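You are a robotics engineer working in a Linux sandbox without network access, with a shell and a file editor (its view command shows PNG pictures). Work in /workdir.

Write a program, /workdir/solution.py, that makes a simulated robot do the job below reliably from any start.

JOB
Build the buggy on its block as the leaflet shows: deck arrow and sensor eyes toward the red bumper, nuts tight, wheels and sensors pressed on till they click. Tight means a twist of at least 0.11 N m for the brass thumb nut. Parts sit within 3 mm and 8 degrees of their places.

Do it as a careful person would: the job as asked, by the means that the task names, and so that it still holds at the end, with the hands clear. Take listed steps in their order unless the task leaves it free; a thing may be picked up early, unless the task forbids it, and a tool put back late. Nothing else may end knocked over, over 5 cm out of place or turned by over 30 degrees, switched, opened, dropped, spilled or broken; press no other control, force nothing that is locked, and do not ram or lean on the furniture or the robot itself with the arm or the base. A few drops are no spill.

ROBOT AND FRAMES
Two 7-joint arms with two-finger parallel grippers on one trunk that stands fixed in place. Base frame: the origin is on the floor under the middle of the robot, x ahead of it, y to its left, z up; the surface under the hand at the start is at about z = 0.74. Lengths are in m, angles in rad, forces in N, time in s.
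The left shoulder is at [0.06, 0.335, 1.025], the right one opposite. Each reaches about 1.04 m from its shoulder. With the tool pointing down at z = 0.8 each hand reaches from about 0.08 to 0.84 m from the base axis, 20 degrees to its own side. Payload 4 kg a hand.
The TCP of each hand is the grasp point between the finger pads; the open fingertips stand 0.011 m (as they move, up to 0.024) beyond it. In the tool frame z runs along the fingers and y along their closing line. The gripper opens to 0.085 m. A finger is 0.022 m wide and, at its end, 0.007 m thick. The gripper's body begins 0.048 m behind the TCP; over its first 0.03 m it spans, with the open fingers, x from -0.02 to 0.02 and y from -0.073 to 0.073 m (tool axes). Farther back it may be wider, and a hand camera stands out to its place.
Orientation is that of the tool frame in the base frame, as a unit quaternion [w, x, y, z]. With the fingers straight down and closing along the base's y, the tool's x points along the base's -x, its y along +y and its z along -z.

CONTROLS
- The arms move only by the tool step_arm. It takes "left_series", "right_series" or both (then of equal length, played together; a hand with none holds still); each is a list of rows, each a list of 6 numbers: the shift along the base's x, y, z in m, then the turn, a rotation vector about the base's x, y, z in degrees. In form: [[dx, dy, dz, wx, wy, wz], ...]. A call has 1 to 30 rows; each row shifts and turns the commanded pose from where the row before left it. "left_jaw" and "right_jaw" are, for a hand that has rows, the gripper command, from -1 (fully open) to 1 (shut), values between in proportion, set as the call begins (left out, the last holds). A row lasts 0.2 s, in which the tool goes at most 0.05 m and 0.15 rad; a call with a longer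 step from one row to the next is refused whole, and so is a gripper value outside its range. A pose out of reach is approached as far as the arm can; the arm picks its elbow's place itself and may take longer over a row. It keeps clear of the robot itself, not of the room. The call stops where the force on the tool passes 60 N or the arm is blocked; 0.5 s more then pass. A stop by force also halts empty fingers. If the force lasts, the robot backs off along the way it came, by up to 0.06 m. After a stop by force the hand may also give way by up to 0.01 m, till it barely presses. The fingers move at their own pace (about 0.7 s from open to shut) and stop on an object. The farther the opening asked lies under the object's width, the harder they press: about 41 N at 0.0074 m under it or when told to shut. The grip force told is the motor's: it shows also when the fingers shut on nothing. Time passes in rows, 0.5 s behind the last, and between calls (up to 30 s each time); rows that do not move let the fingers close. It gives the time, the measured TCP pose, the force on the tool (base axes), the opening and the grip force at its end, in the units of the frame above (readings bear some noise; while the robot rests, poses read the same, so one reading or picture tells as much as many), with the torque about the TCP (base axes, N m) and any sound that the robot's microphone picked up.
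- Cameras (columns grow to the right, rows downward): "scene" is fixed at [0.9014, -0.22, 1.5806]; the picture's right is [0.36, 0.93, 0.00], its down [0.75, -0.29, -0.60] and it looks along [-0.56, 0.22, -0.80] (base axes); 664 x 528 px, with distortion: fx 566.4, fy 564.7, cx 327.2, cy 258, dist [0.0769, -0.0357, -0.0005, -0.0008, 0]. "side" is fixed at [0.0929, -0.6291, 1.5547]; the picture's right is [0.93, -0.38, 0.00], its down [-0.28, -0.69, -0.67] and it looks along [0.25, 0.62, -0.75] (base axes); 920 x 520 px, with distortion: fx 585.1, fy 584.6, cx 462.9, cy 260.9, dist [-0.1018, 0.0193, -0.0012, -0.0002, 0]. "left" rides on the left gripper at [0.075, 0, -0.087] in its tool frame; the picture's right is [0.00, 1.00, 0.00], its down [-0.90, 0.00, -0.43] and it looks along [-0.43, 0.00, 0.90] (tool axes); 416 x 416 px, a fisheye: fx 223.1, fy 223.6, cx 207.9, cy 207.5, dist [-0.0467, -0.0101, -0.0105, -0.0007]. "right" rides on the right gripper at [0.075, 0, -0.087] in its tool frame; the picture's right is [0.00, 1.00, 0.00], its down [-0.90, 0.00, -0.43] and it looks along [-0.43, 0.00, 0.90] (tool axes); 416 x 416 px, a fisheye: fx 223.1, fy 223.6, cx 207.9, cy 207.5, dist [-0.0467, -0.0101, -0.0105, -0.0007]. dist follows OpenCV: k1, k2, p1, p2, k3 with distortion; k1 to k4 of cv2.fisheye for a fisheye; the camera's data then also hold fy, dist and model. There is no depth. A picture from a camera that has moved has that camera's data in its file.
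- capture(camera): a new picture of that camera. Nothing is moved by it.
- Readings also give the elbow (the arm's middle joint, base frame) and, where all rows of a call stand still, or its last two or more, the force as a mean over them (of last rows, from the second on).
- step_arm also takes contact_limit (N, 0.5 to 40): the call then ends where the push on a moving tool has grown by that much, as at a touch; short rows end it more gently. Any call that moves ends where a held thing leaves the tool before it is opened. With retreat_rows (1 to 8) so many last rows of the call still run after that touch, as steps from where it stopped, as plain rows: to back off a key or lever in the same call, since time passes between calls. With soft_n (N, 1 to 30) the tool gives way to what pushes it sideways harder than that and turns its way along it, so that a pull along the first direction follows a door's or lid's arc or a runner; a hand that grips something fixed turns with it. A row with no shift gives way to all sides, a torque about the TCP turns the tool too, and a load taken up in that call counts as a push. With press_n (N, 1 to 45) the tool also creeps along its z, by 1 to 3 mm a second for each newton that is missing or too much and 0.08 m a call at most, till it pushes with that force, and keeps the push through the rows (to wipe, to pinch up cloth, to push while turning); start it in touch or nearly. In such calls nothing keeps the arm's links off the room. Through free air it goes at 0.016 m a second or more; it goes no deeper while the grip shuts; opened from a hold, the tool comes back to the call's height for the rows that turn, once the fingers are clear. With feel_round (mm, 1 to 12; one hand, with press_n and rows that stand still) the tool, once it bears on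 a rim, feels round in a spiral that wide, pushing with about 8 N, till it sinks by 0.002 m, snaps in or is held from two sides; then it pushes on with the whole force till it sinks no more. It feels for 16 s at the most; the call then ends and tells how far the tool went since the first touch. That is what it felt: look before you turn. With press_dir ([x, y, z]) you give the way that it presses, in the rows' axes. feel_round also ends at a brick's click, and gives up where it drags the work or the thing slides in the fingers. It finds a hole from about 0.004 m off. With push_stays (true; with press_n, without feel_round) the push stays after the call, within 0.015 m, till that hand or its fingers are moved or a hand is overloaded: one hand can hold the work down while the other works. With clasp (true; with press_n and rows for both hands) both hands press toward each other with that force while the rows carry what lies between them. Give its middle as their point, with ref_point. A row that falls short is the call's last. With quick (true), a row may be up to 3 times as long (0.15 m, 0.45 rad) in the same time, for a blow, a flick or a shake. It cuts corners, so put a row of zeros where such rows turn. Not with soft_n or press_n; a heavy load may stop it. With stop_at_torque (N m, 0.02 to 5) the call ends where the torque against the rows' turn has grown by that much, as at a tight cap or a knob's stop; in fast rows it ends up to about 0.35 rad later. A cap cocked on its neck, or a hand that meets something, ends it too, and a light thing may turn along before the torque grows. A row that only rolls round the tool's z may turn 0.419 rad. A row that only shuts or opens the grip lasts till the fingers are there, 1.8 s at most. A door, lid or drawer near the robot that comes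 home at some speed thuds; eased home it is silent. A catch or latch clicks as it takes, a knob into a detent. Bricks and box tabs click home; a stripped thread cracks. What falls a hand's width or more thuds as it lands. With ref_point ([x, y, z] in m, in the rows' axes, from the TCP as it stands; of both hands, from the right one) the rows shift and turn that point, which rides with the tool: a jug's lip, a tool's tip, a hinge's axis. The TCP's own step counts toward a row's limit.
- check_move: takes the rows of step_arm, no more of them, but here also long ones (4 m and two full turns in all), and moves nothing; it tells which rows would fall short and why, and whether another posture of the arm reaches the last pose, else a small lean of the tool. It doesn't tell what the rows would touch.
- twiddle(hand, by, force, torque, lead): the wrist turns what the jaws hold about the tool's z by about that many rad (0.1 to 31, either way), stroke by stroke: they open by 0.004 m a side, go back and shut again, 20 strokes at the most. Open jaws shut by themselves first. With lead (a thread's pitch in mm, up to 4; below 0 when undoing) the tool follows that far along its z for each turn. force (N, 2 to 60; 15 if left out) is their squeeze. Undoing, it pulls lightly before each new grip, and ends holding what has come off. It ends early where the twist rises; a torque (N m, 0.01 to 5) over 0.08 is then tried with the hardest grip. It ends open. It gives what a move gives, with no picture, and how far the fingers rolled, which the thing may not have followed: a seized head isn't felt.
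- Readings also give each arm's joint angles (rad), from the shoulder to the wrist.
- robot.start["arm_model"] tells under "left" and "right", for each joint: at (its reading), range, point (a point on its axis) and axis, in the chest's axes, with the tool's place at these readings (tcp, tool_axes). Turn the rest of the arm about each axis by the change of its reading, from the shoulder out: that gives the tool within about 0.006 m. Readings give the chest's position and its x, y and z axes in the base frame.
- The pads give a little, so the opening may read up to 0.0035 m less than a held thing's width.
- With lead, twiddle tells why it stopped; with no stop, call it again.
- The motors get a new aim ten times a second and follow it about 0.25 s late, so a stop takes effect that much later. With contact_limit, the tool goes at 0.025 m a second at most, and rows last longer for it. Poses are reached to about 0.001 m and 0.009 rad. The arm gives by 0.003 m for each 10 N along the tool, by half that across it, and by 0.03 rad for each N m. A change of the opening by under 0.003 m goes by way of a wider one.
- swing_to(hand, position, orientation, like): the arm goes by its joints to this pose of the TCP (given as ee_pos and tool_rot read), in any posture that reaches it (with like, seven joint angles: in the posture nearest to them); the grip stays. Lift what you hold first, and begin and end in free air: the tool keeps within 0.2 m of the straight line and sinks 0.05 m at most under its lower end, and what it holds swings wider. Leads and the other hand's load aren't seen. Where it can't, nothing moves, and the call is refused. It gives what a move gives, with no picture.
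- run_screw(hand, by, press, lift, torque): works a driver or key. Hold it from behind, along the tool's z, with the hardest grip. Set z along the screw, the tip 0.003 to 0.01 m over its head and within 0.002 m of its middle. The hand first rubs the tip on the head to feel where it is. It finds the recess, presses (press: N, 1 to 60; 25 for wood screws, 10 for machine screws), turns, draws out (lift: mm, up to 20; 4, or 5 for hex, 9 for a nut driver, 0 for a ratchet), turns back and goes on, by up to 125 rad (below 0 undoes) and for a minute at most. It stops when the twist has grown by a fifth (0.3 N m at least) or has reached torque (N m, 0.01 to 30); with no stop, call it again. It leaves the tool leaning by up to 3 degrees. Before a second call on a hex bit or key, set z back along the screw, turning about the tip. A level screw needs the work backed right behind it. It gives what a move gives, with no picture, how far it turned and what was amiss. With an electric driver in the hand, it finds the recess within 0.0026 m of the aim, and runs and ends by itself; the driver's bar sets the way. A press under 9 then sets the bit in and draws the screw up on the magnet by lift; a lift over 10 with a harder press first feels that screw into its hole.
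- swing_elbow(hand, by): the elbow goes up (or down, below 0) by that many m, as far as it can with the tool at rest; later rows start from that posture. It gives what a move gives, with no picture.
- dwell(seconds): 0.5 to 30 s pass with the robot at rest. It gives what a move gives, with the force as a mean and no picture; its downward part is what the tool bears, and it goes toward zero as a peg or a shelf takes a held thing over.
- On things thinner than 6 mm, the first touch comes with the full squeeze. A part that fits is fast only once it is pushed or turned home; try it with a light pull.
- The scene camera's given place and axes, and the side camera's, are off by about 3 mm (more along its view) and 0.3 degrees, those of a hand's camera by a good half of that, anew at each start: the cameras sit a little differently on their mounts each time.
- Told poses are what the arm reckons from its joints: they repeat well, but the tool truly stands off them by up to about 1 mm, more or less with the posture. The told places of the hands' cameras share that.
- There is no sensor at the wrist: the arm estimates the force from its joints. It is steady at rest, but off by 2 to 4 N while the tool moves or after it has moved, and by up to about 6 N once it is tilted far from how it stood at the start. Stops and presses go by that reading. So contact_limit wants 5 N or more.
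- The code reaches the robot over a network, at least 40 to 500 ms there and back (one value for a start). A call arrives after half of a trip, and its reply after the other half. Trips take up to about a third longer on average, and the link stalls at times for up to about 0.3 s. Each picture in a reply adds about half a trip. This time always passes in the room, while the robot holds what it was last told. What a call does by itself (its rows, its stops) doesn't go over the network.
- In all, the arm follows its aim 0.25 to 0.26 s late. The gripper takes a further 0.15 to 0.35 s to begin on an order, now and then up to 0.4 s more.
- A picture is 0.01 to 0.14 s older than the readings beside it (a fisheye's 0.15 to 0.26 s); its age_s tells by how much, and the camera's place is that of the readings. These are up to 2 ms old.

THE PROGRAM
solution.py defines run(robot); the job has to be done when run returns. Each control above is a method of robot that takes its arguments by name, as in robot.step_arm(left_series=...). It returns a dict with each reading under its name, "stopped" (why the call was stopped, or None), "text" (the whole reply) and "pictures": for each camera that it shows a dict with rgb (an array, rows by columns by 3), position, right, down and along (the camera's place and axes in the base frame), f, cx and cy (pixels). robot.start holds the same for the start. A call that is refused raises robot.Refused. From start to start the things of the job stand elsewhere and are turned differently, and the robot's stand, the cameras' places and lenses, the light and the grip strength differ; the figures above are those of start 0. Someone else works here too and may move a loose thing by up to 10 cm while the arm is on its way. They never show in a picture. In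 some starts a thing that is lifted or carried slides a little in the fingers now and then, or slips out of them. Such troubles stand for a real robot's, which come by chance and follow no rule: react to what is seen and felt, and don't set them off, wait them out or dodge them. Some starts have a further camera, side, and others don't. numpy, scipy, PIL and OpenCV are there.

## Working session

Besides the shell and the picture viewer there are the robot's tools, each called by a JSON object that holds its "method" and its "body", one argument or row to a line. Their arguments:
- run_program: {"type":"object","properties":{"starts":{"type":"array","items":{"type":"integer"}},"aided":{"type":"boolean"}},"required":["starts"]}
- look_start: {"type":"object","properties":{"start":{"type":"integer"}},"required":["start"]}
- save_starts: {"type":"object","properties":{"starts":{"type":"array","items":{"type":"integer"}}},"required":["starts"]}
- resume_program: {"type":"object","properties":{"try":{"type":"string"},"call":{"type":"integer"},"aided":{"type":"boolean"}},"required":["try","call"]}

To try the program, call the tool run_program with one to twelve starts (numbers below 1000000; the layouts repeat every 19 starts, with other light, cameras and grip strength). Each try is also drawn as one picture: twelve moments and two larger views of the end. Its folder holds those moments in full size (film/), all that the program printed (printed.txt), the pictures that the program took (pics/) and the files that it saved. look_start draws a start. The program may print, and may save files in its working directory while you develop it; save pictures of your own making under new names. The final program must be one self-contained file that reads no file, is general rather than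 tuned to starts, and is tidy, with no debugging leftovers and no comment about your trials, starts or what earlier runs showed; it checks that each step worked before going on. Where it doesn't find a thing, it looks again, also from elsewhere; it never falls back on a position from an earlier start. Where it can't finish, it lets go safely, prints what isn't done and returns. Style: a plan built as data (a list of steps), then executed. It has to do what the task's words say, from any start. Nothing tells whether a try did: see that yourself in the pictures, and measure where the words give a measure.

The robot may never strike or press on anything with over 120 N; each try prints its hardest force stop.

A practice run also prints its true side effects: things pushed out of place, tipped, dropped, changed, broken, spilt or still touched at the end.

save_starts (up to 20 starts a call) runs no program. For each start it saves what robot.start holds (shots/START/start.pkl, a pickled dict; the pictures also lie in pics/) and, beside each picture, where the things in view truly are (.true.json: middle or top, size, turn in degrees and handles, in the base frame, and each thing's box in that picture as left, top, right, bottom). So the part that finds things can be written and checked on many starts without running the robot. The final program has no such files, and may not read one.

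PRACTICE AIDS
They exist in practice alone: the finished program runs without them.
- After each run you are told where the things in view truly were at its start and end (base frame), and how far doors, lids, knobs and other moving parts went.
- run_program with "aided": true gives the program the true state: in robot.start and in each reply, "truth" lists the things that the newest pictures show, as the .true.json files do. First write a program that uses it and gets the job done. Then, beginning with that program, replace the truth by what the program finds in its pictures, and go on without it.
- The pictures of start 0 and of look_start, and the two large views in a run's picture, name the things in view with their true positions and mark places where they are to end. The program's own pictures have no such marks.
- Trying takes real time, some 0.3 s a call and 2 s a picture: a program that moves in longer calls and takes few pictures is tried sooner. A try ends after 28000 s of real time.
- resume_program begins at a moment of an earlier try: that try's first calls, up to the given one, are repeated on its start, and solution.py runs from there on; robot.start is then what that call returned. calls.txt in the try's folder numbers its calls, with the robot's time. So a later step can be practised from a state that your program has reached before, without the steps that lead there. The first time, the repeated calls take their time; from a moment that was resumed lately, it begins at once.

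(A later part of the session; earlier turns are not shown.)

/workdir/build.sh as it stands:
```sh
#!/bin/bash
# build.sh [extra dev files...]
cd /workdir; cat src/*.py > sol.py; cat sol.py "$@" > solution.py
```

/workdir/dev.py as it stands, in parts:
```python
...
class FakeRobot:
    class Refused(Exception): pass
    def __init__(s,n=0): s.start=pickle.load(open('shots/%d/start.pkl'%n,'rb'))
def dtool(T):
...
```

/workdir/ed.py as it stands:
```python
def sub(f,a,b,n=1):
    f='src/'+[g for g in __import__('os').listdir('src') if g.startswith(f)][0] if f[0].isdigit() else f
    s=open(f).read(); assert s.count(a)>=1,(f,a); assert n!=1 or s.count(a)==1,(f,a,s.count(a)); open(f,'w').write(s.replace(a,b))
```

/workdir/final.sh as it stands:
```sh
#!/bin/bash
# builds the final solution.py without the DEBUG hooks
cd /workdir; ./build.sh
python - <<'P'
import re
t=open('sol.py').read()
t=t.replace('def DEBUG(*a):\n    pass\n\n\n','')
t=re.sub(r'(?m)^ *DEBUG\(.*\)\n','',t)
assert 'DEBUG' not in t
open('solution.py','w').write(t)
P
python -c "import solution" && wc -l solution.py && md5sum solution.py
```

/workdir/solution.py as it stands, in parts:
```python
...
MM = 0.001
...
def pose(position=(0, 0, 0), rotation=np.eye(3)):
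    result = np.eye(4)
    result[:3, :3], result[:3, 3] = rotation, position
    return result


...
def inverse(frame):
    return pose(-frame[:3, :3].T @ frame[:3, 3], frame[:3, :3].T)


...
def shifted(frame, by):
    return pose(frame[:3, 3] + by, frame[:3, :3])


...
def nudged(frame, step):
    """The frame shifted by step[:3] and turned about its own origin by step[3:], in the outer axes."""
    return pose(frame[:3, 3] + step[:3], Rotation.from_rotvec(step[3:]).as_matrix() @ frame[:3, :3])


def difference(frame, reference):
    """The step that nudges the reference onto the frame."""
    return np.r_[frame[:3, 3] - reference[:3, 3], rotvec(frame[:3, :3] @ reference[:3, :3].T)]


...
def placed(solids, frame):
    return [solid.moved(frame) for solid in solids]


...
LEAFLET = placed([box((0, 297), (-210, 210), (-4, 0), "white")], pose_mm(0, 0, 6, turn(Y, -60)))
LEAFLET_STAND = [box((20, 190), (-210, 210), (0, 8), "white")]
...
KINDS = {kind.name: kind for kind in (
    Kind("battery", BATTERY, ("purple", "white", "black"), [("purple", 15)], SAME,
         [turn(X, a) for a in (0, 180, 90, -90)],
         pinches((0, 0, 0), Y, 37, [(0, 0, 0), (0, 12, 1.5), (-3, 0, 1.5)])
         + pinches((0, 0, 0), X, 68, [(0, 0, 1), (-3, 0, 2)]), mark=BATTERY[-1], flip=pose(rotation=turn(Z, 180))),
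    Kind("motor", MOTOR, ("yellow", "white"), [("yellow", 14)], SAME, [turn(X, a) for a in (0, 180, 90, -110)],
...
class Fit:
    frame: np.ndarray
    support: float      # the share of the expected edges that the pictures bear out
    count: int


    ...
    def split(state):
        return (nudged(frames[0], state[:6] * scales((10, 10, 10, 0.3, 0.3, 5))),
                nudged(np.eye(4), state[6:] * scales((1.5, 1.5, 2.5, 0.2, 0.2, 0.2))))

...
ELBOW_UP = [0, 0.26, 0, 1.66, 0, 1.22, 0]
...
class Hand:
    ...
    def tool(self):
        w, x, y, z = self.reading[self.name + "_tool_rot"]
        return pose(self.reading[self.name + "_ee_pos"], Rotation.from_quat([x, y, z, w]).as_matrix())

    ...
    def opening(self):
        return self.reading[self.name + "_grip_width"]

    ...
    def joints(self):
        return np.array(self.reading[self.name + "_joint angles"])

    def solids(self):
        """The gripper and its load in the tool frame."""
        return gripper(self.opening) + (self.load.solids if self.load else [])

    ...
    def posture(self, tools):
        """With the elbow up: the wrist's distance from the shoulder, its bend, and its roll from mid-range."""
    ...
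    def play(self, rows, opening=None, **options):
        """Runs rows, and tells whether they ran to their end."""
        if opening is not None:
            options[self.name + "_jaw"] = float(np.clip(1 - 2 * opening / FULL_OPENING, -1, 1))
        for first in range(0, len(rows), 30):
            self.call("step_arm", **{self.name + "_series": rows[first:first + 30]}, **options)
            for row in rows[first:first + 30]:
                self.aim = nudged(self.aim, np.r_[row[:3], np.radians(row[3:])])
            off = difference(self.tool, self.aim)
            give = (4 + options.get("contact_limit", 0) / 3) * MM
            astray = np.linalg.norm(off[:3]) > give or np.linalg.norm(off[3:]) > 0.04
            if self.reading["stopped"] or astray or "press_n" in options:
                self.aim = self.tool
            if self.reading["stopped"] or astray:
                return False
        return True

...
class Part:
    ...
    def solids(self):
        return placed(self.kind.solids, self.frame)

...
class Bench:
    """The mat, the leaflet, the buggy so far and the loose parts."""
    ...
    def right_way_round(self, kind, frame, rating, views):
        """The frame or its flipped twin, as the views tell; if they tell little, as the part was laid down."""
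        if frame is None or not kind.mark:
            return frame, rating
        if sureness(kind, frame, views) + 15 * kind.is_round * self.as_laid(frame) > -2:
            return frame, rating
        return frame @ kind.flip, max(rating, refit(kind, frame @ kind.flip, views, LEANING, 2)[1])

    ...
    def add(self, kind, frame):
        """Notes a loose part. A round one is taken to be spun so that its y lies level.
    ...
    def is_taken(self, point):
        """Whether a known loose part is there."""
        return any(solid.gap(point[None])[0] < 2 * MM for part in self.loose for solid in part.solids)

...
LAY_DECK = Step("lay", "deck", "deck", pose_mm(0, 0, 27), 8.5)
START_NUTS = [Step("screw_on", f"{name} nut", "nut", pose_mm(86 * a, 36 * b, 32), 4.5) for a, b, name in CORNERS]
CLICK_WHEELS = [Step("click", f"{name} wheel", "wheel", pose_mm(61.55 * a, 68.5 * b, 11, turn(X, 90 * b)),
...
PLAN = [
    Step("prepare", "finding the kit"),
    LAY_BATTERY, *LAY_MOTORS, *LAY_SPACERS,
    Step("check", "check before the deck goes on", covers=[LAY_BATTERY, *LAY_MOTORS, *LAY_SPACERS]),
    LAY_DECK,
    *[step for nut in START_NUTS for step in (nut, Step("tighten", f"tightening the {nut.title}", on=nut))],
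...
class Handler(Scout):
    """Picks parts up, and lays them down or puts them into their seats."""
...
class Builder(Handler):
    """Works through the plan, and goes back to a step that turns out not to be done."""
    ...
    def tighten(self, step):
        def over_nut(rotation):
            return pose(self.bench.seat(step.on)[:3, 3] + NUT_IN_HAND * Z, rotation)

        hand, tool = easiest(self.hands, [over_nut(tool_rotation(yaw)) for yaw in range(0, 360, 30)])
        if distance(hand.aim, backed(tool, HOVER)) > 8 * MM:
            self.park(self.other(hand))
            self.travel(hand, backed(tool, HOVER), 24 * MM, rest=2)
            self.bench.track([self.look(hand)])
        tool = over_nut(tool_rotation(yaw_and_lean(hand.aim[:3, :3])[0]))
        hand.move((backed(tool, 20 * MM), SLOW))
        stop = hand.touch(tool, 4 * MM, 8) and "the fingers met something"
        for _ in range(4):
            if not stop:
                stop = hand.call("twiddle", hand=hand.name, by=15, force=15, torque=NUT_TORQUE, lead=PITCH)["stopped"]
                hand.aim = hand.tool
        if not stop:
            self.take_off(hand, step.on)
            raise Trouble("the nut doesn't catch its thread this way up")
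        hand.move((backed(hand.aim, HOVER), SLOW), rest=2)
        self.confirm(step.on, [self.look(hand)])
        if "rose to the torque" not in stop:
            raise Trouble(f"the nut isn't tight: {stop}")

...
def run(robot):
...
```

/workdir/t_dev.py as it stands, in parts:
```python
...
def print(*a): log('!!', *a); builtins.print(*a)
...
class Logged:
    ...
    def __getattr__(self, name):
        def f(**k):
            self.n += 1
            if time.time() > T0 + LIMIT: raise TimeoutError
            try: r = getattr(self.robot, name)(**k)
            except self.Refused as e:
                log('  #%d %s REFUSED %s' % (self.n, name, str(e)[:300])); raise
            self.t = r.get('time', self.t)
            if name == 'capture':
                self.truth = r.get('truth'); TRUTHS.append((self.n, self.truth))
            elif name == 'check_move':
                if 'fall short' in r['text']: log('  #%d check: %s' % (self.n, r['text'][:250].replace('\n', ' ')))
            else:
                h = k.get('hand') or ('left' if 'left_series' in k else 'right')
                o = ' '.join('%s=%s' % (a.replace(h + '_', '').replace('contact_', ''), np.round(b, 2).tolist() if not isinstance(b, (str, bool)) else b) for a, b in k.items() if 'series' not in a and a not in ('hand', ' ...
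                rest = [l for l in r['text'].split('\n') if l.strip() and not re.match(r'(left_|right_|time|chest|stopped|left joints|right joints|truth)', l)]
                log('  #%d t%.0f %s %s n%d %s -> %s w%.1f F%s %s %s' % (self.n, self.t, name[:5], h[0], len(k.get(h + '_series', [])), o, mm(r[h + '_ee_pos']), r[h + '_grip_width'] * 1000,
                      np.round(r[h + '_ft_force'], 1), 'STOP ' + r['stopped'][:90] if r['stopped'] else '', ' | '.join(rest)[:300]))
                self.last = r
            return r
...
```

{"method": "run_program", "body": {
  "starts": [100,101,102,103,104,105,106,107],
  "aided": false
}}

```text
start 100: the program crashed; ended at 152 s after 82 calls; force stops 0; side effects: none; picture: runs/023_start100/film.png
truly, at the start (base frame, m): purple drive battery middle [0.41, 0.335, 0.749], turned -83.0 degrees; yellow gear motor middle [0.461, 0.11, 0.759], turned 90.0 degrees; white deck spacer middle [0.445, -0.007, 0.759], turned 6.0 degrees; yellow gear motor middle [0.528, 0.11, 0.759], turned 90.0 degrees; white deck spacer middle [0.313, -0.173, 0.746], turned 87.0 degrees; yellow gear motor middle [0.461, 0.215, 0.759], turned -90.0 degrees; white deck spacer middle [0.313, -0.025, 0.751], turned 60.0 degrees; yellow gear motor middle [0.528, 0.215, 0.759], turned -90.0 degrees; white deck spacer middle [0.42, 0.096, 0.759], turned -165.0 degrees; orange buggy deck middle [0.49, -0.302, 0.776], turned -90.0 degrees; white-rimmed road wheel middle [0.611, 0.117, 0.778], turned -90.0 degrees; white-rimmed road wheel middle [0.611, 0.212, 0.778], turned -90.0 degrees; white-rimmed road wheel middle [0.612, -0.253, 0.778], turned -90.0 degrees; white-rimmed road wheel middle [0.612, -0.348, 0.778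], turned -90.0 degrees; brass thumb nut middle [0.368, -0.242, 0.753], turned 65.0 degrees; brass thumb nut middle [0.362, -0.351, 0.753], turned 1.0 degrees
truly, at the end (base frame, m): purple drive battery middle [0.41, 0.335, 0.749], turned -83.0 degrees; yellow gear motor middle [0.461, 0.11, 0.759], turned 90.0 degrees; white deck spacer middle [0.445, -0.007, 0.759], turned 6.0 degrees; yellow gear motor middle [0.528, 0.11, 0.759], turned 90.0 degrees; white deck spacer middle [0.313, -0.173, 0.746], turned 87.0 degrees; yellow gear motor middle [0.461, 0.215, 0.759], turned -90.0 degrees; white deck spacer middle [0.313, -0.025, 0.751], turned 60.0 degrees; yellow gear motor middle [0.528, 0.215, 0.759], turned -90.0 degrees; white deck spacer middle [0.42, 0.096, 0.759], turned -165.0 degrees; orange buggy deck middle [0.49, -0.302, 0.776], turned -90.0 degrees; white-rimmed road wheel middle [0.611, 0.117, 0.778], turned -90.0 degrees; white-rimmed road wheel middle [0.611, 0.212, 0.778], turned -90.0 degrees; white-rimmed road wheel middle [0.612, -0.253, 0.778], turned -90.0 degrees; white-rimmed road wheel middle [0.612, -0.348, 0.778], turned -90.0 degrees; brass thumb nut middle [0.368, -0.242, 0.753], turned 65.0 degrees; brass thumb nut middle [0.362, -0.351, 0.753], turned 1.0 degrees
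Not done: finding the kit, battery, front left motor, front right motor, rear left motor, rear right motor, front left spacer, front right spacer, rear left spacer, rear right spacer, check before the deck goes on, deck, front left nut, tightening the front left nut, front right nut, tightening the front right nut, rear left nut, tightening the rear left nut, rear right nut, tightening the rear right nut, setting the buggy straight for its wheels, front left wheel, front right wheel, rear left wheel, rear right wheel, setting the buggy straight for its sensors, sonar, scanner, setting the buggy straight on its block, last check
Traceback (most recent call last):
  File "solution.py", line 2164, in run
    builder.build()
    ~~~~~~~~~~~~~^^
  File "solution.py", line 1973, in build
    getattr(self, step.action)(step)
    ~~~~~~~~~~~~~~~~~~~~~~~~~~^^^^^^
  File "solution.py", line 2046, in prepare
    self.collect(self.find_bench())
    ~~~~~~~~~~~~^^^^^^^^^^^^^^^^^^^
  File "solution.py", line 1713, in collect
    known, faces = bench.solids(), [axis, -axis] * (kind.name == "wheel" and abs(axis[2]) < 0.5)
                                   ~~~~~~~~~~~~~~^~~~~~~~~~~~~~~~~~~~~~~~~~~~~~~~~~~~~~~~~~~~~~~
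TypeError: can't multiply sequence by non-int of type 'numpy.bool'

start 101: the program crashed; ended at 178 s after 91 calls; force stops 0; side effects: none; picture: runs/023_start101/film.png
truly, at the start (base frame, m): purple drive battery middle [0.343, 0.345, 0.757], turned 108.0 degrees; yellow gear motor middle [0.411, 0.21, 0.759], turned 90.0 degrees; white deck spacer middle [0.279, -0.042, 0.759], turned -47.0 degrees; yellow gear motor middle [0.479, 0.21, 0.759], turned 90.0 degrees; white deck spacer middle [0.573, -0.052, 0.759], turned -116.0 degrees; yellow gear motor middle [0.411, 0.315, 0.759], turned -90.0 degrees; white deck spacer middle [0.266, -0.201, 0.751], turned -156.0 degrees; yellow gear motor middle [0.479, 0.315, 0.759], turned -90.0 degrees; white deck spacer middle [0.359, 0.235, 0.759], turned -176.0 degrees; orange buggy deck middle [0.44, -0.202, 0.776], turned -90.0 degrees; white-rimmed road wheel middle [0.562, 0.216, 0.778], turned -90.0 degrees; white-rimmed road wheel middle [0.562, 0.311, 0.778], turned -90.0 degrees; white-rimmed road wheel middle [0.562, -0.154, 0.778], turned -90.0 degrees; white-rimmed road wheel middle [0.562, -0.249, 0.778], turned -90.0 degrees; brass thumb nut middle [0.579, 0.075, 0.753], turned 165.0 degrees; brass thumb nut middle [0.413, -0.019, 0.753], turned 8.0 degrees
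truly, at the end (base frame, m): purple drive battery middle [0.343, 0.345, 0.757], turned 108.0 degrees; yellow gear motor middle [0.411, 0.21, 0.759], turned 90.0 degrees; white deck spacer middle [0.279, -0.042, 0.759], turned -47.0 degrees; yellow gear motor middle [0.479, 0.21, 0.759], turned 90.0 degrees; white deck spacer middle [0.573, -0.052, 0.759], turned -116.0 degrees; yellow gear motor middle [0.411, 0.315, 0.759], turned -90.0 degrees; white deck spacer middle [0.266, -0.201, 0.751], turned -156.0 degrees; yellow gear motor middle [0.479, 0.315, 0.759], turned -90.0 degrees; white deck spacer middle [0.359, 0.235, 0.759], turned -176.0 degrees; orange buggy deck middle [0.44, -0.202, 0.776], turned -90.0 degrees; white-rimmed road wheel middle [0.562, 0.216, 0.778], turned -90.0 degrees; white-rimmed road wheel middle [0.562, 0.311, 0.778], turned -90.0 degrees; white-rimmed road wheel middle [0.562, -0.154, 0.778], turned -90.0 degrees; white-rimmed road wheel middle [0.562, -0.249, 0.778], turned -90.0 degrees; brass thumb nut middle [0.579, 0.075, 0.753], turned 165.0 degrees; brass thumb nut middle [0.413, -0.019, 0.753], turned 8.0 degrees
Not done: finding the kit, battery, front left motor, front right motor, rear left motor, rear right motor, front left spacer, front right spacer, rear left spacer, rear right spacer, check before the deck goes on, deck, front left nut, tightening the front left nut, front right nut, tightening the front right nut, rear left nut, tightening the rear left nut, rear right nut, tightening the rear right nut, setting the buggy straight for its wheels, front left wheel, front right wheel, rear left wheel, rear right wheel, setting the buggy straight for its sensors, sonar, scanner, setting the buggy straight on its block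, last check
Traceback (most recent call last):
  File "solution.py", line 2164, in run
    builder.build()
    ~~~~~~~~~~~~~^^
  File "solution.py", line 1973, in build
    getattr(self, step.action)(step)
    ~~~~~~~~~~~~~~~~~~~~~~~~~~^^^^^^
  File "solution.py", line 2046, in prepare
    self.collect(self.find_bench())
    ~~~~~~~~~~~~^^^^^^^^^^^^^^^^^^^
  File "solution.py", line 1713, in collect
    known, faces = bench.solids(), [axis, -axis] * (kind.name == "wheel" and abs(axis[2]) < 0.5)
                                   ~~~~~~~~~~~~~~^~~~~~~~~~~~~~~~~~~~~~~~~~~~~~~~~~~~~~~~~~~~~~~
TypeError: can't multiply sequence by non-int of type 'numpy.bool'

start 102: the program crashed; ended at 128 s after 72 calls; force stops 0; side effects: none; picture: runs/023_start102/film.png
truly, at the start (base frame, m): purple drive battery middle [0.262, 0.21, 0.755], turned 83.0 degrees; yellow gear motor middle [0.411, 0.16, 0.759], turned 90.0 degrees; white deck spacer middle [0.289, -0.1, 0.759], turned 56.0 degrees; yellow gear motor middle [0.478, 0.16, 0.759], turned 90.0 degrees; white deck spacer middle [0.398, 0.09, 0.759], turned 65.0 degrees; yellow gear motor middle [0.411, 0.265, 0.759], turned -90.0 degrees; white deck spacer middle [0.395, 0.319, 0.759], turned 64.0 degrees; yellow gear motor middle [0.478, 0.265, 0.759], turned -90.0 degrees; white deck spacer middle [0.395, -0.064, 0.759], turned 17.0 degrees; orange buggy deck middle [0.44, -0.252, 0.776], turned -90.0 degrees; white-rimmed road wheel middle [0.561, 0.167, 0.778], turned -90.0 degrees; white-rimmed road wheel middle [0.561, 0.262, 0.778], turned -90.0 degrees; white-rimmed road wheel middle [0.562, -0.203, 0.778], turned -90.0 degrees; white-rimmed road wheel middle [0.562, -0.298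, 0.778], turned -90.0 degrees; brass thumb nut middle [0.247, -0.147, 0.745], turned 31.0 degrees; brass thumb nut middle [0.596, -0.036, 0.753], turned -22.0 degrees
truly, at the end (base frame, m): purple drive battery middle [0.262, 0.21, 0.755], turned 83.0 degrees; yellow gear motor middle [0.411, 0.16, 0.759], turned 90.0 degrees; white deck spacer middle [0.289, -0.1, 0.759], turned 56.0 degrees; yellow gear motor middle [0.478, 0.16, 0.759], turned 90.0 degrees; white deck spacer middle [0.398, 0.09, 0.759], turned 65.0 degrees; yellow gear motor middle [0.411, 0.265, 0.759], turned -90.0 degrees; white deck spacer middle [0.395, 0.319, 0.759], turned 64.0 degrees; yellow gear motor middle [0.478, 0.265, 0.759], turned -90.0 degrees; white deck spacer middle [0.395, -0.064, 0.759], turned 17.0 degrees; orange buggy deck middle [0.44, -0.252, 0.776], turned -90.0 degrees; white-rimmed road wheel middle [0.561, 0.167, 0.778], turned -90.0 degrees; white-rimmed road wheel middle [0.561, 0.262, 0.778], turned -90.0 degrees; white-rimmed road wheel middle [0.562, -0.203, 0.778], turned -90.0 degrees; white-rimmed road wheel middle [0.562, -0.298, 0.778], turned -90.0 degrees; brass thumb nut middle [0.247, -0.147, 0.745], turned 31.0 degrees; brass thumb nut middle [0.596, -0.036, 0.753], turned -22.0 degrees
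Not done: finding the kit, battery, front left motor, front right motor, rear left motor, rear right motor, front left spacer, front right spacer, rear left spacer, rear right spacer, check before the deck goes on, deck, front left nut, tightening the front left nut, front right nut, tightening the front right nut, rear left nut, tightening the rear left nut, rear right nut, tightening the rear right nut, setting the buggy straight for its wheels, front left wheel, front right wheel, rear left wheel, rear right wheel, setting the buggy straight for its sensors, sonar, scanner, setting the buggy straight on its block, last check
Traceback (most recent call last):
  File "solution.py", line 2164, in run
    builder.build()
    ~~~~~~~~~~~~~^^
  File "solution.py", line 1973, in build
    getattr(self, step.action)(step)
    ~~~~~~~~~~~~~~~~~~~~~~~~~~^^^^^^
  File "solution.py", line 2046, in prepare
    self.collect(self.find_bench())
    ~~~~~~~~~~~~^^^^^^^^^^^^^^^^^^^
  File "solution.py", line 1713, in collect
    known, faces = bench.solids(), [axis, -axis] * (kind.name == "wheel" and abs(axis[2]) < 0.5)
                                   ~~~~~~~~~~~~~~^~~~~~~~~~~~~~~~~~~~~~~~~~~~~~~~~~~~~~~~~~~~~~~
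TypeError: can't multiply sequence by non-int of type 'numpy.bool'

start 103: the program crashed; ended at 146 s after 73 calls; force stops 0; side effects: none; picture: runs/023_start103/film.png
truly, at the start (base frame, m): purple drive battery middle [0.331, 0.233, 0.757], turned -170.0 degrees; yellow gear motor middle [0.411, 0.11, 0.759], turned 90.0 degrees; white deck spacer middle [0.566, -0.011, 0.759], turned -25.0 degrees; yellow gear motor middle [0.478, 0.11, 0.759], turned 90.0 degrees; white deck spacer middle [0.597, 0.05, 0.759], turned 43.0 degrees; yellow gear motor middle [0.411, 0.215, 0.759], turned -90.0 degrees; white deck spacer middle [0.366, 0.007, 0.759], turned 143.0 degrees; yellow gear motor middle [0.478, 0.215, 0.759], turned -90.0 degrees; white deck spacer middle [0.357, 0.14, 0.759], turned 130.0 degrees; orange buggy deck middle [0.44, -0.302, 0.776], turned -90.0 degrees; white-rimmed road wheel middle [0.561, 0.117, 0.778], turned -90.0 degrees; white-rimmed road wheel middle [0.561, 0.212, 0.778], turned -90.0 degrees; white-rimmed road wheel middle [0.562, -0.253, 0.778], turned -90.0 degrees; white-rimmed road wheel middle [0.562, -0.348, 0.778], turned -90.0 degrees; brass thumb nut middle [0.365, -0.297, 0.753], turned -19.0 degrees; brass thumb nut middle [0.327, -0.379, 0.753], turned -114.0 degrees
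truly, at the end (base frame, m): purple drive battery middle [0.331, 0.233, 0.757], turned -170.0 degrees; yellow gear motor middle [0.411, 0.11, 0.759], turned 90.0 degrees; white deck spacer middle [0.566, -0.011, 0.759], turned -25.0 degrees; yellow gear motor middle [0.478, 0.11, 0.759], turned 90.0 degrees; white deck spacer middle [0.597, 0.05, 0.759], turned 43.0 degrees; yellow gear motor middle [0.411, 0.215, 0.759], turned -90.0 degrees; white deck spacer middle [0.366, 0.007, 0.759], turned 143.0 degrees; yellow gear motor middle [0.478, 0.215, 0.759], turned -90.0 degrees; white deck spacer middle [0.357, 0.14, 0.759], turned 130.0 degrees; orange buggy deck middle [0.44, -0.302, 0.776], turned -90.0 degrees; white-rimmed road wheel middle [0.561, 0.117, 0.778], turned -90.0 degrees; white-rimmed road wheel middle [0.561, 0.212, 0.778], turned -90.0 degrees; white-rimmed road wheel middle [0.562, -0.253, 0.778], turned -90.0 degrees; white-rimmed road wheel middle [0.562, -0.348, 0.778], turned -90.0 degrees; brass thumb nut middle [0.365, -0.297, 0.753], turned -19.0 degrees; brass thumb nut middle [0.327, -0.379, 0.753], turned -114.0 degrees
Not done: finding the kit, battery, front left motor, front right motor, rear left motor, rear right motor, front left spacer, front right spacer, rear left spacer, rear right spacer, check before the deck goes on, deck, front left nut, tightening the front left nut, front right nut, tightening the front right nut, rear left nut, tightening the rear left nut, rear right nut, tightening the rear right nut, setting the buggy straight for its wheels, front left wheel, front right wheel, rear left wheel, rear right wheel, setting the buggy straight for its sensors, sonar, scanner, setting the buggy straight on its block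, last check
Traceback (most recent call last):
  File "solution.py", line 2164, in run
    builder.build()
    ~~~~~~~~~~~~~^^
  File "solution.py", line 1973, in build
    getattr(self, step.action)(step)
    ~~~~~~~~~~~~~~~~~~~~~~~~~~^^^^^^
  File "solution.py", line 2046, in prepare
    self.collect(self.find_bench())
    ~~~~~~~~~~~~^^^^^^^^^^^^^^^^^^^
  File "solution.py", line 1713, in collect
    known, faces = bench.solids(), [axis, -axis] * (kind.name == "wheel" and abs(axis[2]) < 0.5)
                                   ~~~~~~~~~~~~~~^~~~~~~~~~~~~~~~~~~~~~~~~~~~~~~~~~~~~~~~~~~~~~~
TypeError: can't multiply sequence by non-int of type 'numpy.bool'

start 104: the program crashed; ended at 138 s after 68 calls; force stops 0; side effects: none; picture: runs/023_start104/film.png
truly, at the start (base frame, m): purple drive battery middle [0.334, 0.107, 0.757], turned 70.0 degrees; yellow gear motor middle [0.461, 0.01, 0.759], turned 90.0 degrees; white deck spacer middle [0.39, 0.131, 0.759], turned -137.0 degrees; yellow gear motor middle [0.528, 0.01, 0.759], turned 90.0 degrees; white deck spacer middle [0.412, 0.016, 0.759], turned 46.0 degrees; yellow gear motor middle [0.461, 0.115, 0.759], turned -90.0 degrees; white deck spacer middle [0.379, -0.342, 0.759], turned 11.0 degrees; yellow gear motor middle [0.528, 0.115, 0.759], turned -90.0 degrees; white deck spacer middle [0.348, -0.221, 0.759], turned 21.0 degrees; orange buggy deck middle [0.49, -0.402, 0.776], turned -90.0 degrees; white-rimmed road wheel middle [0.611, 0.017, 0.778], turned -90.0 degrees; white-rimmed road wheel middle [0.611, 0.112, 0.778], turned -90.0 degrees; white-rimmed road wheel middle [0.612, -0.353, 0.778], turned -90.0 degrees; white-rimmed road wheel middle [0.612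, -0.448, 0.778], turned -90.0 degrees; brass thumb nut middle [0.702, -0.244, 0.745], turned -70.0 degrees; brass thumb nut middle [0.316, -0.507, 0.745], turned -51.0 degrees
truly, at the end (base frame, m): purple drive battery middle [0.334, 0.107, 0.757], turned 70.0 degrees; yellow gear motor middle [0.461, 0.01, 0.759], turned 90.0 degrees; white deck spacer middle [0.39, 0.131, 0.759], turned -137.0 degrees; yellow gear motor middle [0.528, 0.01, 0.759], turned 90.0 degrees; white deck spacer middle [0.412, 0.016, 0.759], turned 46.0 degrees; yellow gear motor middle [0.461, 0.115, 0.759], turned -90.0 degrees; white deck spacer middle [0.379, -0.342, 0.759], turned 11.0 degrees; yellow gear motor middle [0.528, 0.115, 0.759], turned -90.0 degrees; white deck spacer middle [0.348, -0.221, 0.759], turned 21.0 degrees; orange buggy deck middle [0.49, -0.402, 0.776], turned -90.0 degrees; white-rimmed road wheel middle [0.611, 0.017, 0.778], turned -90.0 degrees; white-rimmed road wheel middle [0.611, 0.112, 0.778], turned -90.0 degrees; white-rimmed road wheel middle [0.612, -0.353, 0.778], turned -90.0 degrees; white-rimmed road wheel middle [0.612, -0.448, 0.778], turned -90.0 degrees; brass thumb nut middle [0.702, -0.244, 0.745], turned -70.0 degrees; brass thumb nut middle [0.316, -0.507, 0.745], turned -51.0 degrees
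Not done: finding the kit, battery, front left motor, front right motor, rear left motor, rear right motor, front left spacer, front right spacer, rear left spacer, rear right spacer, check before the deck goes on, deck, front left nut, tightening the front left nut, front right nut, tightening the front right nut, rear left nut, tightening the rear left nut, rear right nut, tightening the rear right nut, setting the buggy straight for its wheels, front left wheel, front right wheel, rear left wheel, rear right wheel, setting the buggy straight for its sensors, sonar, scanner, setting the buggy straight on its block, last check
Traceback (most recent call last):
  File "solution.py", line 2164, in run
    builder.build()
    ~~~~~~~~~~~~~^^
  File "solution.py", line 1973, in build
    getattr(self, step.action)(step)
    ~~~~~~~~~~~~~~~~~~~~~~~~~~^^^^^^
  File "solution.py", line 2046, in prepare
    self.collect(self.find_bench())
    ~~~~~~~~~~~~^^^^^^^^^^^^^^^^^^^
  File "solution.py", line 1713, in collect
    known, faces = bench.solids(), [axis, -axis] * (kind.name == "wheel" and abs(axis[2]) < 0.5)
                                   ~~~~~~~~~~~~~~^~~~~~~~~~~~~~~~~~~~~~~~~~~~~~~~~~~~~~~~~~~~~~~
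TypeError: can't multiply sequence by non-int of type 'numpy.bool'

start 105: the program crashed; ended at 158 s after 72 calls; force stops 0; side effects: none; picture: runs/023_start105/film.png
truly, at the start (base frame, m): purple drive battery middle [0.681, 0.229, 0.755], turned -110.0 degrees; yellow gear motor middle [0.461, 0.06, 0.759], turned 90.0 degrees; white deck spacer middle [0.294, -0.243, 0.751], turned 180.0 degrees; yellow gear motor middle [0.528, 0.06, 0.759], turned 90.0 degrees; white deck spacer middle [0.69, -0.104, 0.751], turned 95.0 degrees; yellow gear motor middle [0.461, 0.165, 0.759], turned -90.0 degrees; white deck spacer middle [0.572, 0.154, 0.759], turned 65.0 degrees; yellow gear motor middle [0.528, 0.165, 0.759], turned -90.0 degrees; white deck spacer middle [0.337, -0.07, 0.759], turned 142.0 degrees; orange buggy deck middle [0.49, -0.352, 0.776], turned -90.0 degrees; white-rimmed road wheel middle [0.611, 0.067, 0.778], turned -90.0 degrees; white-rimmed road wheel middle [0.611, 0.162, 0.778], turned -90.0 degrees; white-rimmed road wheel middle [0.612, -0.303, 0.778], turned -90.0 degrees; white-rimmed road wheel middle [0.612, -0.398, 0.778], turned -90.0 degrees; brass thumb nut middle [0.472, -0.071, 0.753], turned 158.0 degrees; brass thumb nut middle [0.687, -0.052, 0.745], turned 65.0 degrees
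truly, at the end (base frame, m): purple drive battery middle [0.681, 0.229, 0.755], turned -110.0 degrees; yellow gear motor middle [0.461, 0.06, 0.759], turned 90.0 degrees; white deck spacer middle [0.294, -0.243, 0.751], turned 180.0 degrees; yellow gear motor middle [0.528, 0.06, 0.759], turned 90.0 degrees; white deck spacer middle [0.69, -0.104, 0.751], turned 95.0 degrees; yellow gear motor middle [0.461, 0.165, 0.759], turned -90.0 degrees; white deck spacer middle [0.572, 0.154, 0.759], turned 65.0 degrees; yellow gear motor middle [0.528, 0.165, 0.759], turned -90.0 degrees; white deck spacer middle [0.337, -0.07, 0.759], turned 142.0 degrees; orange buggy deck middle [0.49, -0.352, 0.776], turned -90.0 degrees; white-rimmed road wheel middle [0.611, 0.067, 0.778], turned -90.0 degrees; white-rimmed road wheel middle [0.611, 0.162, 0.778], turned -90.0 degrees; white-rimmed road wheel middle [0.612, -0.303, 0.778], turned -90.0 degrees; white-rimmed road wheel middle [0.612, -0.398, 0.778], turned -90.0 degrees; brass thumb nut middle [0.472, -0.071, 0.753], turned 158.0 degrees; brass thumb nut middle [0.687, -0.052, 0.745], turned 65.0 degrees
Not done: finding the kit, battery, front left motor, front right motor, rear left motor, rear right motor, front left spacer, front right spacer, rear left spacer, rear right spacer, check before the deck goes on, deck, front left nut, tightening the front left nut, front right nut, tightening the front right nut, rear left nut, tightening the rear left nut, rear right nut, tightening the rear right nut, setting the buggy straight for its wheels, front left wheel, front right wheel, rear left wheel, rear right wheel, setting the buggy straight for its sensors, sonar, scanner, setting the buggy straight on its block,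 last check
Traceback (most recent call last):
  File "solution.py", line 2164, in run
    builder.build()
    ~~~~~~~~~~~~~^^
  File "solution.py", line 1973, in build
    getattr(self, step.action)(step)
    ~~~~~~~~~~~~~~~~~~~~~~~~~~^^^^^^
  File "solution.py", line 2046, in prepare
    self.collect(self.find_bench())
    ~~~~~~~~~~~~^^^^^^^^^^^^^^^^^^^
  File "solution.py", line 1713, in collect
    known, faces = bench.solids(), [axis, -axis] * (kind.name == "wheel" and abs(axis[2]) < 0.5)
                                   ~~~~~~~~~~~~~~^~~~~~~~~~~~~~~~~~~~~~~~~~~~~~~~~~~~~~~~~~~~~~~
TypeError: can't multiply sequence by non-int of type 'numpy.bool'

start 106: the program crashed; ended at 127 s after 73 calls; force stops 0; side effects: none; picture: runs/023_start106/film.png
truly, at the start (base frame, m): purple drive battery middle [0.295, 0.298, 0.749], turned -64.0 degrees; yellow gear motor middle [0.361, 0.06, 0.759], turned 90.0 degrees; white deck spacer middle [0.49, 0.215, 0.759], turned -105.0 degrees; yellow gear motor middle [0.428, 0.06, 0.759], turned 90.0 degrees; white deck spacer middle [0.592, -0.023, 0.751], turned -156.0 degrees; yellow gear motor middle [0.361, 0.165, 0.759], turned -90.0 degrees; white deck spacer middle [0.205, 0.097, 0.751], turned -126.0 degrees; yellow gear motor middle [0.428, 0.165, 0.759], turned -90.0 degrees; white deck spacer middle [0.377, 0.004, 0.759], turned 77.0 degrees; orange buggy deck middle [0.39, -0.352, 0.776], turned -90.0 degrees; white-rimmed road wheel middle [0.511, 0.067, 0.778], turned -90.0 degrees; white-rimmed road wheel middle [0.511, 0.162, 0.778], turned -90.0 degrees; white-rimmed road wheel middle [0.512, -0.303, 0.778], turned -90.0 degrees; white-rimmed road wheel middle [0.512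, -0.398, 0.778], turned -90.0 degrees; brass thumb nut middle [0.234, -0.282, 0.753], turned -5.0 degrees; brass thumb nut middle [0.36, -0.073, 0.753], turned -91.0 degrees
truly, at the end (base frame, m): purple drive battery middle [0.295, 0.298, 0.749], turned -64.0 degrees; yellow gear motor middle [0.361, 0.06, 0.759], turned 90.0 degrees; white deck spacer middle [0.49, 0.215, 0.759], turned -105.0 degrees; yellow gear motor middle [0.428, 0.06, 0.759], turned 90.0 degrees; white deck spacer middle [0.592, -0.023, 0.751], turned -156.0 degrees; yellow gear motor middle [0.361, 0.165, 0.759], turned -90.0 degrees; white deck spacer middle [0.205, 0.097, 0.751], turned -126.0 degrees; yellow gear motor middle [0.428, 0.165, 0.759], turned -90.0 degrees; white deck spacer middle [0.377, 0.004, 0.759], turned 77.0 degrees; orange buggy deck middle [0.39, -0.352, 0.776], turned -90.0 degrees; white-rimmed road wheel middle [0.511, 0.067, 0.778], turned -90.0 degrees; white-rimmed road wheel middle [0.511, 0.162, 0.778], turned -90.0 degrees; white-rimmed road wheel middle [0.512, -0.303, 0.778], turned -90.0 degrees; white-rimmed road wheel middle [0.512, -0.398, 0.778], turned -90.0 degrees; brass thumb nut middle [0.234, -0.282, 0.753], turned -5.0 degrees; brass thumb nut middle [0.36, -0.073, 0.753], turned -91.0 degrees
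Not done: finding the kit, battery, front left motor, front right motor, rear left motor, rear right motor, front left spacer, front right spacer, rear left spacer, rear right spacer, check before the deck goes on, deck, front left nut, tightening the front left nut, front right nut, tightening the front right nut, rear left nut, tightening the rear left nut, rear right nut, tightening the rear right nut, setting the buggy straight for its wheels, front left wheel, front right wheel, rear left wheel, rear right wheel, setting the buggy straight for its sensors, sonar, scanner, setting the buggy straight on its block, last check
Traceback (most recent call last):
  File "solution.py", line 2164, in run
    builder.build()
    ~~~~~~~~~~~~~^^
  File "solution.py", line 1973, in build
    getattr(self, step.action)(step)
    ~~~~~~~~~~~~~~~~~~~~~~~~~~^^^^^^
  File "solution.py", line 2046, in prepare
    self.collect(self.find_bench())
    ~~~~~~~~~~~~^^^^^^^^^^^^^^^^^^^
  File "solution.py", line 1713, in collect
    known, faces = bench.solids(), [axis, -axis] * (kind.name == "wheel" and abs(axis[2]) < 0.5)
                                   ~~~~~~~~~~~~~~^~~~~~~~~~~~~~~~~~~~~~~~~~~~~~~~~~~~~~~~~~~~~~~
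TypeError: can't multiply sequence by non-int of type 'numpy.bool'

start 107: the program crashed; ended at 222 s after 101 calls; force stops 0; side effects: none; picture: runs/023_start107/film.png
truly, at the start (base frame, m): purple drive battery middle [0.271, -0.031, 0.757], turned -87.0 degrees; yellow gear motor middle [0.411, 0.059, 0.759], turned 90.0 degrees; white deck spacer middle [0.304, 0.229, 0.751], turned -163.0 degrees; yellow gear motor middle [0.479, 0.059, 0.759], turned 90.0 degrees; white deck spacer middle [0.379, -0.047, 0.759], turned -26.0 degrees; yellow gear motor middle [0.411, 0.165, 0.759], turned -90.0 degrees; white deck spacer middle [0.529, 0.145, 0.759], turned -14.0 degrees; yellow gear motor middle [0.479, 0.165, 0.759], turned -90.0 degrees; white deck spacer middle [0.286, -0.441, 0.759], turned -57.0 degrees; orange buggy deck middle [0.44, -0.352, 0.776], turned -90.0 degrees; white-rimmed road wheel middle [0.562, 0.066, 0.778], turned -90.0 degrees; white-rimmed road wheel middle [0.562, 0.161, 0.778], turned -90.0 degrees; white-rimmed road wheel middle [0.562, -0.304, 0.778], turned -90.0 degrees; white-rimmed road wheel middle [0.562, -0.399, 0.778], turned -90.0 degrees; brass thumb nut middle [0.288, -0.287, 0.753], turned 98.0 degrees; brass thumb nut middle [0.372, -0.14, 0.753], turned -81.0 degrees
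truly, at the end (base frame, m): purple drive battery middle [0.271, -0.031, 0.757], turned -87.0 degrees; yellow gear motor middle [0.411, 0.059, 0.759], turned 90.0 degrees; white deck spacer middle [0.304, 0.229, 0.751], turned -163.0 degrees; yellow gear motor middle [0.479, 0.059, 0.759], turned 90.0 degrees; white deck spacer middle [0.379, -0.047, 0.759], turned -26.0 degrees; yellow gear motor middle [0.411, 0.165, 0.759], turned -90.0 degrees; white deck spacer middle [0.529, 0.145, 0.759], turned -14.0 degrees; yellow gear motor middle [0.479, 0.165, 0.759], turned -90.0 degrees; white deck spacer middle [0.286, -0.441, 0.759], turned -57.0 degrees; orange buggy deck middle [0.44, -0.352, 0.776], turned -90.0 degrees; white-rimmed road wheel middle [0.562, 0.066, 0.778], turned -90.0 degrees; white-rimmed road wheel middle [0.562, 0.161, 0.778], turned -90.0 degrees; white-rimmed road wheel middle [0.562, -0.304, 0.778], turned -90.0 degrees; white-rimmed road wheel middle [0.562, -0.399, 0.778], turned -90.0 degrees; brass thumb nut middle [0.288, -0.287, 0.753], turned 98.0 degrees; brass thumb nut middle [0.372, -0.14, 0.753], turned -81.0 degrees
Not done: finding the kit, battery, front left motor, front right motor, rear left motor, rear right motor, front left spacer, front right spacer, rear left spacer, rear right spacer, check before the deck goes on, deck, front left nut, tightening the front left nut, front right nut, tightening the front right nut, rear left nut, tightening the rear left nut, rear right nut, tightening the rear right nut, setting the buggy straight for its wheels, front left wheel, front right wheel, rear left wheel, rear right wheel, setting the buggy straight for its sensors, sonar, scanner, setting the buggy straight on its block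, last check
Traceback (most recent call last):
  File "solution.py", line 2164, in run
    builder.build()
    ~~~~~~~~~~~~~^^
  File "solution.py", line 1973, in build
    getattr(self, step.action)(step)
    ~~~~~~~~~~~~~~~~~~~~~~~~~~^^^^^^
  File "solution.py", line 2046, in prepare
    self.collect(self.find_bench())
    ~~~~~~~~~~~~^^^^^^^^^^^^^^^^^^^
  File "solution.py", line 1713, in collect
    known, faces = bench.solids(), [axis, -axis] * (kind.name == "wheel" and abs(axis[2]) < 0.5)
                                   ~~~~~~~~~~~~~~^~~~~~~~~~~~~~~~~~~~~~~~~~~~~~~~~~~~~~~~~~~~~~~
TypeError: can't multiply sequence by non-int of type 'numpy.bool'
```

```bash
cd /workdir && python - <<'E'
from ed import sub
sub('60','''                known, faces = bench.solids(), [axis, -axis] * (kind.name == "wheel" and abs(axis[2]) < 0.5)
''','''                known = bench.solids()
                faces = (axis, -axis) if kind.name == "wheel" and abs(axis[2]) < 0.5 else ()
''')
E
./final.sh; cat > smoke.py <<'E'
"""smoke.py MODE SEED: runs solution.py on a kinematic fake robot; records the lines that ran"""
import sys, pickle, glob, time, random, numpy as np, traceback
ran=set(); M=sys.monitoring; M.use_tool_id(1,'c')
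def hit(code,line):
    if code.co_filename.endswith('solution.py'): ran.add(line)
    return M.DISABLE
M.register_callback(1,M.events.LINE,hit); M.set_events(1,M.events.LINE)
import solution as S
from solution import *
mode,seed=sys.argv[1],int(sys.argv[2]); rnd=random.Random(seed); START=int(sys.argv[3]); T0=time.time()
L=pickle.load(open('runs/022_start%d/log.pkl'%START,'rb'))
class Out(BaseException): pass
class Fake:
    class Refused(Exception): pass
    def __init__(s):
        s.start=pickle.load(open('shots/%d/start.pkl'%START,'rb')); s.r=dict(s.start); s.B=None; s.n=0
    def tool(s,h):
        w,x,y,z=s.r[h+'_tool_rot']; return pose(s.r[h+'_ee_pos'],Rotation.from_quat([x,y,z,w]).as_matrix())
    def put(s,h,T):
        x,y,z,w=Rotation.from_matrix(T[:3,:3]).as_quat(); s.r[h+'_ee_pos']=T[:3,3].tolist(); s.r[h+'_tool_rot']=[w,x,y,z]
        H=[a for a in s.B.hands if a.name==h][0]; j=list(ELBOW_UP); j[6]=H.roll_sign*np.radians(H.posture(T)[2]); s.r[h+'_joint angles']=j
    def reply(s,stopped=None,text=''):
        if time.time()-T0>float(sys.argv[4]): raise Out
        return {**s.r,'stopped':stopped,'text':text}
    def step_arm(s,**k):
        h='left' if 'left_series' in k else 'right'; T=s.tool(h); rows=k[h+'_series']; assert 1<=len(rows)<=30
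        import json; json.dumps(k)
        for row in rows:
            assert np.linalg.norm(row[:3])<=0.05 and np.linalg.norm(row[3:])<=24, row
            T=nudged(T,np.r_[row[:3],np.radians(row[3:])])
        s.put(h,T); H=[a for a in s.B.hands if a.name==h][0]
        if h+'_jaw' in k:
            w=(1-k[h+'_jaw'])*0.0425; s.r[h+'_grip_width']=max(w,s.width if w<s.width and s.grasping() else 0)
        if H.load and rnd.random()<P: s.r[h+'_grip_width']=0.0
        text='heard: a snap' if k.get('contact_limit',0)>=12 and s.clicks else ''
        return s.reply('touch' if 'contact_limit' in k and rnd.random()<P else None,text)
    width,clicks=0.016,True
    def grasping(s):
        f=sys._getframe()
        while f:
            if f.f_code.co_name in('pick','take_off','screw_on','centre'): return True
            f=f.f_back
    def check_move(s,**k): return s.reply(text='would fall short' if rnd.random()<P else 'ok')
    def swing_to(s,hand,position,orientation,like):
        w,x,y,z=orientation; s.put(hand,pose(position,Rotation.from_quat([x,y,z,w]).as_matrix())); return s.reply()
    spins=0
    def twiddle(s,**k):
        if not s.spins and rnd.random()<10*P: s.spins=4
        if s.spins: s.spins-=1; return s.reply()
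        return s.reply('the twist rose to the torque' if rnd.random()>5*P else 'other')
    def capture(s,camera):
        T=s.tool(camera); W=[v for v in L['views'] if v['hand']==camera and (mode!='real' or v['state']['n']<=L['states']['s1']['n'])]
        v=min(W,key=lambda v:np.linalg.norm(difference(v['tool'],T)*[1,1,1,.1,.1,.1]))
        if mode=='real': s.put(camera,v['tool']); [a for a in s.B.hands if a.name==camera][0].reading=s.reply(); F=v['told']
        else: F=T@inverse(v['tool'])@v['told']
        return {**s.reply(),'pictures':{camera:dict(rgb=v['rgb'],position=F[:3,3],right=F[:3,0],down=F[:3,1],along=F[:3,2],f=v['focal'][0],fy=v['focal'][1],cx=v['centre'][0],cy=v['centre'][1],dist=v['lens'])}}
R=Fake(); P=0.01 if mode=='faulty' else 0
init=Builder.__init__
def new(s,*a): init(s,*a); R.B=s
Builder.__init__=new
pick=Handler.pick
def newpick(s,t): R.width=t.grip.width; R.clicks=rnd.random()>40*P; return pick(s,t)
Handler.pick=newpick
if mode=='real':
    del PLAN[2:]
else:
    def prepare(s,_):
        d=L['states']['s1']['bench']; b=s.bench=Bench(d['chassis']); b.mat=d['mat']; b.loose=[Part(KINDS[n],f) for n,f in d['loose']]
        b.leaflet=placed(LEAFLET+LEAFLET_STAND,d['leaflet']); s.homes=list(b.loose)
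    Builder.prepare=prepare
    if mode!='blind':
        S.refit=lambda kind,frame,*a:(frame,0.6 if rnd.random()>10*P else 0)
        S.slide_part=lambda kind,views,frame,*a:(frame,1)
        Bench.track=lambda s,v:rnd.random()>P
        def cands(s,kind,views,count):
            return [(p.frame,rnd.choice((0.5,0.7))) for p in R.B.homes if p.kind is kind and not s.is_taken(p.middle)]
        Bench.candidates=cands
        Bench.scrutinise=lambda s,kind,point,views:s.right_way_round(kind,min((p for p in R.B.homes if p.kind is kind),key=lambda p:np.linalg.norm(p.middle-point)).frame,0.5,views)
        short=Handler.shortfall
        Handler.shortfall=lambda s,h,st:short(s,h,st)+(1 if st.action=='click' else 0)
        centre=Builder.centre
        def newcentre(s,st): s.bench.chassis=shifted(s.bench.chassis,3*MM*X); return centre(s,st)
        Builder.centre=newcentre
try: run(R)
except Out: print('out of time')
except Exception: traceback.print_exc()
pickle.dump(ran,open('cov_%s_%d.pkl'%(mode,seed),'wb'))
E
rm -f cov_*.pkl; (python smoke.py real 0 64 200 2>&1 | tail -8 | cut -c1-200; python smoke.py faulty 1 62 250 2>&1 | tail -30| cut -c1-200) > s1.txt & (python smoke.py clean 0 71 200 2>&1 | tail -12| cut -c1-200; python smoke.py faulty 2 64 250 2>&1 | tail -30| cut -c1-200) > s2.txt; wait; cat s1.txt s2.txt
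```

```text
2171 solution.py
5e3a289b57aeb071953799adb20b2b02  solution.py
battery: the battery isn't in its place
battery: no battery is to be seen
battery: the battery isn't in its place
battery: the battery isn't in its place
battery: no battery is to be seen
battery: the left arm didn't get there: it fell short
battery: the battery isn't where it was
Not done: battery
check before the deck goes on: the rear right motor isn't in its place
rear right nut: the nut isn't where it was
tightening the rear right nut: the nut doesn't catch its thread this way up
front left wheel: the wheel slipped out of the fingers
front right wheel: the front right wheel doesn't go into its place
rear right wheel: the rear right wheel doesn't go into its place
rear right wheel: the wheel slipped out of the fingers
rear right wheel: the wheel slipped out of the fingers
sonar: the sonar slipped out of the fingers
sonar: the sonar slipped out of the fingers
sonar: the sonar doesn't go into its place
sonar: the sonar doesn't go into its place
sonar: the sonar doesn't go into its place
scanner: the scanner doesn't go into its place
scanner: the scanner doesn't go into its place
The buggy is built.
The buggy is built.
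rear left nut: the nut has slid in the fingers
rear left nut: the nut slipped out of the fingers
front left wheel: the buggy isn't where it was
front left wheel: the wheel slipped out of the fingers
rear left wheel: the rear left wheel doesn't go into its place
rear left wheel: the rear left wheel doesn't go into its place
rear right wheel: the rear right wheel isn't in its place
setting the buggy straight for its sensors: the buggy still stands askew
The buggy is built.
```

```bash
cd /workdir && python - <<'E'
import pickle,glob,dis,types
ran=set().union(*(pickle.load(open(f,'rb')) for f in glob.glob('cov_*.pkl')))
src=open('solution.py').read(); lines=src.split('\n')
old={l.strip() for f in sorted(glob.glob('old/src_run022/*.py')) for l in open(f)}
ex=set()
def walk(c):
    ex.update(l for _,_,l in c.co_lines() if l)
    for k in c.co_consts:
        if isinstance(k,types.CodeType): walk(k)
walk(compile(src,'solution.py','exec'))
miss=sorted(ex-ran); print(len(ex),len(miss))
for l in miss: print('NEW' if lines[l-1].strip() not in old else '   ',l,lines[l-1].strip()[:110])
E
```

```text
1651 62
    182 radius = self.half[0]
    183 angles = np.linspace(0, 2 * np.pi, max(12, int(2 * np.pi * radius / spacing)), endpoint=False)
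    184 ring = np.stack([np.cos(angles), np.sin(angles), 0 * angles], 1)
    185 for end in (-1, 1):
    186 points.append(ring * radius + end * self.half[2] * Z)
    187 tangents.append(np.cross(Z, ring))
    188 local = (eye - self.frame[:3, 3]) @ self.frame[:3, :3]
    189 off_axis = np.hypot(*local[:2])
    190 if off_axis > radius:
    191 for side in (-1, 1):
    192 at = np.arctan2(local[1], local[0]) + side * np.arccos(radius / off_axis)
    193 line(radius * np.array([np.cos(at), np.sin(at), 0]), 2)
    487 return ramp(cv2.morphologyEx(light, cv2.MORPH_BLACKHAT, np.ones((17, 17))), 0.1, 0.35)
NEW 489 lighter = cv2.morphologyEx(light, cv2.MORPH_TOPHAT, np.ones((21, 21)))
NEW 490 return neutral * ramp(light, 4.6, 5) * ramp(lighter, 0.06, 0.2)
    494 return np.maximum(tinted("brass"), tinted("glare") * ramp(light, 5.05, 5.2))
    878 except self.robot.Refused:
    879 return False
    941 except self.robot.Refused:
    942 return
    1159 break
    1178 return frame, rating
    1183 break
    1237 break
NEW 1248 start, _ = best_of(slide(views, buggy, colours, self.chassis @ pose(rotation=turn(Z, yaw)), 30, 3)
NEW 1249 for yaw in range(-12, 13, 2))
NEW 1250 result = max(result, fit(views, buggy, colours, start, (3, 3, 0.05, 0.05, 0.05, 2), 8),
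NEW 1251 key=lambda option: option.support)
    1501 raise Trouble(f"there is nowhere to lay the {part.kind.name} down")
    1527 return None, []
    1542 return [20 * MM * Z]
    1580 raise Trouble("no hand can hold the buggy down")
    1660 raise Trouble("the chassis is nowhere to be seen")
    1677 raise Trouble(f"the {hand.name} hand doesn't get round the chassis")
    1771 hand.refused.append(tool)
    1772 hand.set_opening(grip.width + 2 * transfer.margin)
    1773 hand.move((backed(tool, HOVER), SLOW))
    1774 raise Lost(f"the fingers didn't get hold of the {kind.name}", part.middle)
    1819 hand.refused.append(pick)
    1845 return False
    1879 break
    1880 transfer = self.verified(partial(self.choose, step, askew=True))
    1881 if transfer is None:
    1882 bench.loose = [part for part in bench.loose if part.kind is not kind]
    1883 raise Trouble(f"no hand can bring a {kind.name} to its place")
    1884 return transfer
    1935 hand.refused.append(tool)
    1936 raise Trouble("the holding hand met something on the deck")
    1940 hand.refused.append(tool)
    1941 raise Trouble("the buggy gives way under the holding hand")
    1992 raise Trouble("the buggy isn't to be seen")
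    1998 self.set_down(hand, plan_set_down(self.bench, hand, self.origin))
    1999 except (Trouble, self.refusal):
    2000 if hand.load:
    2001 hand.touch(shifted(hand.aim, -0.3 * Z), 5 * MM)
    2002 self.let_go(hand)
    2049 self.collect([view for hand in self.hands for view in self.survey(hand)])
    2061 return
    2096 raise Trouble(f"the nut isn't tight: {stop}")
    2106 self.let_go(hand)
    2110 self.centre(step)
    2125 hand.touch(shifted(self.home(hand, step), 1.5 * MM * way), MM, 8)
```

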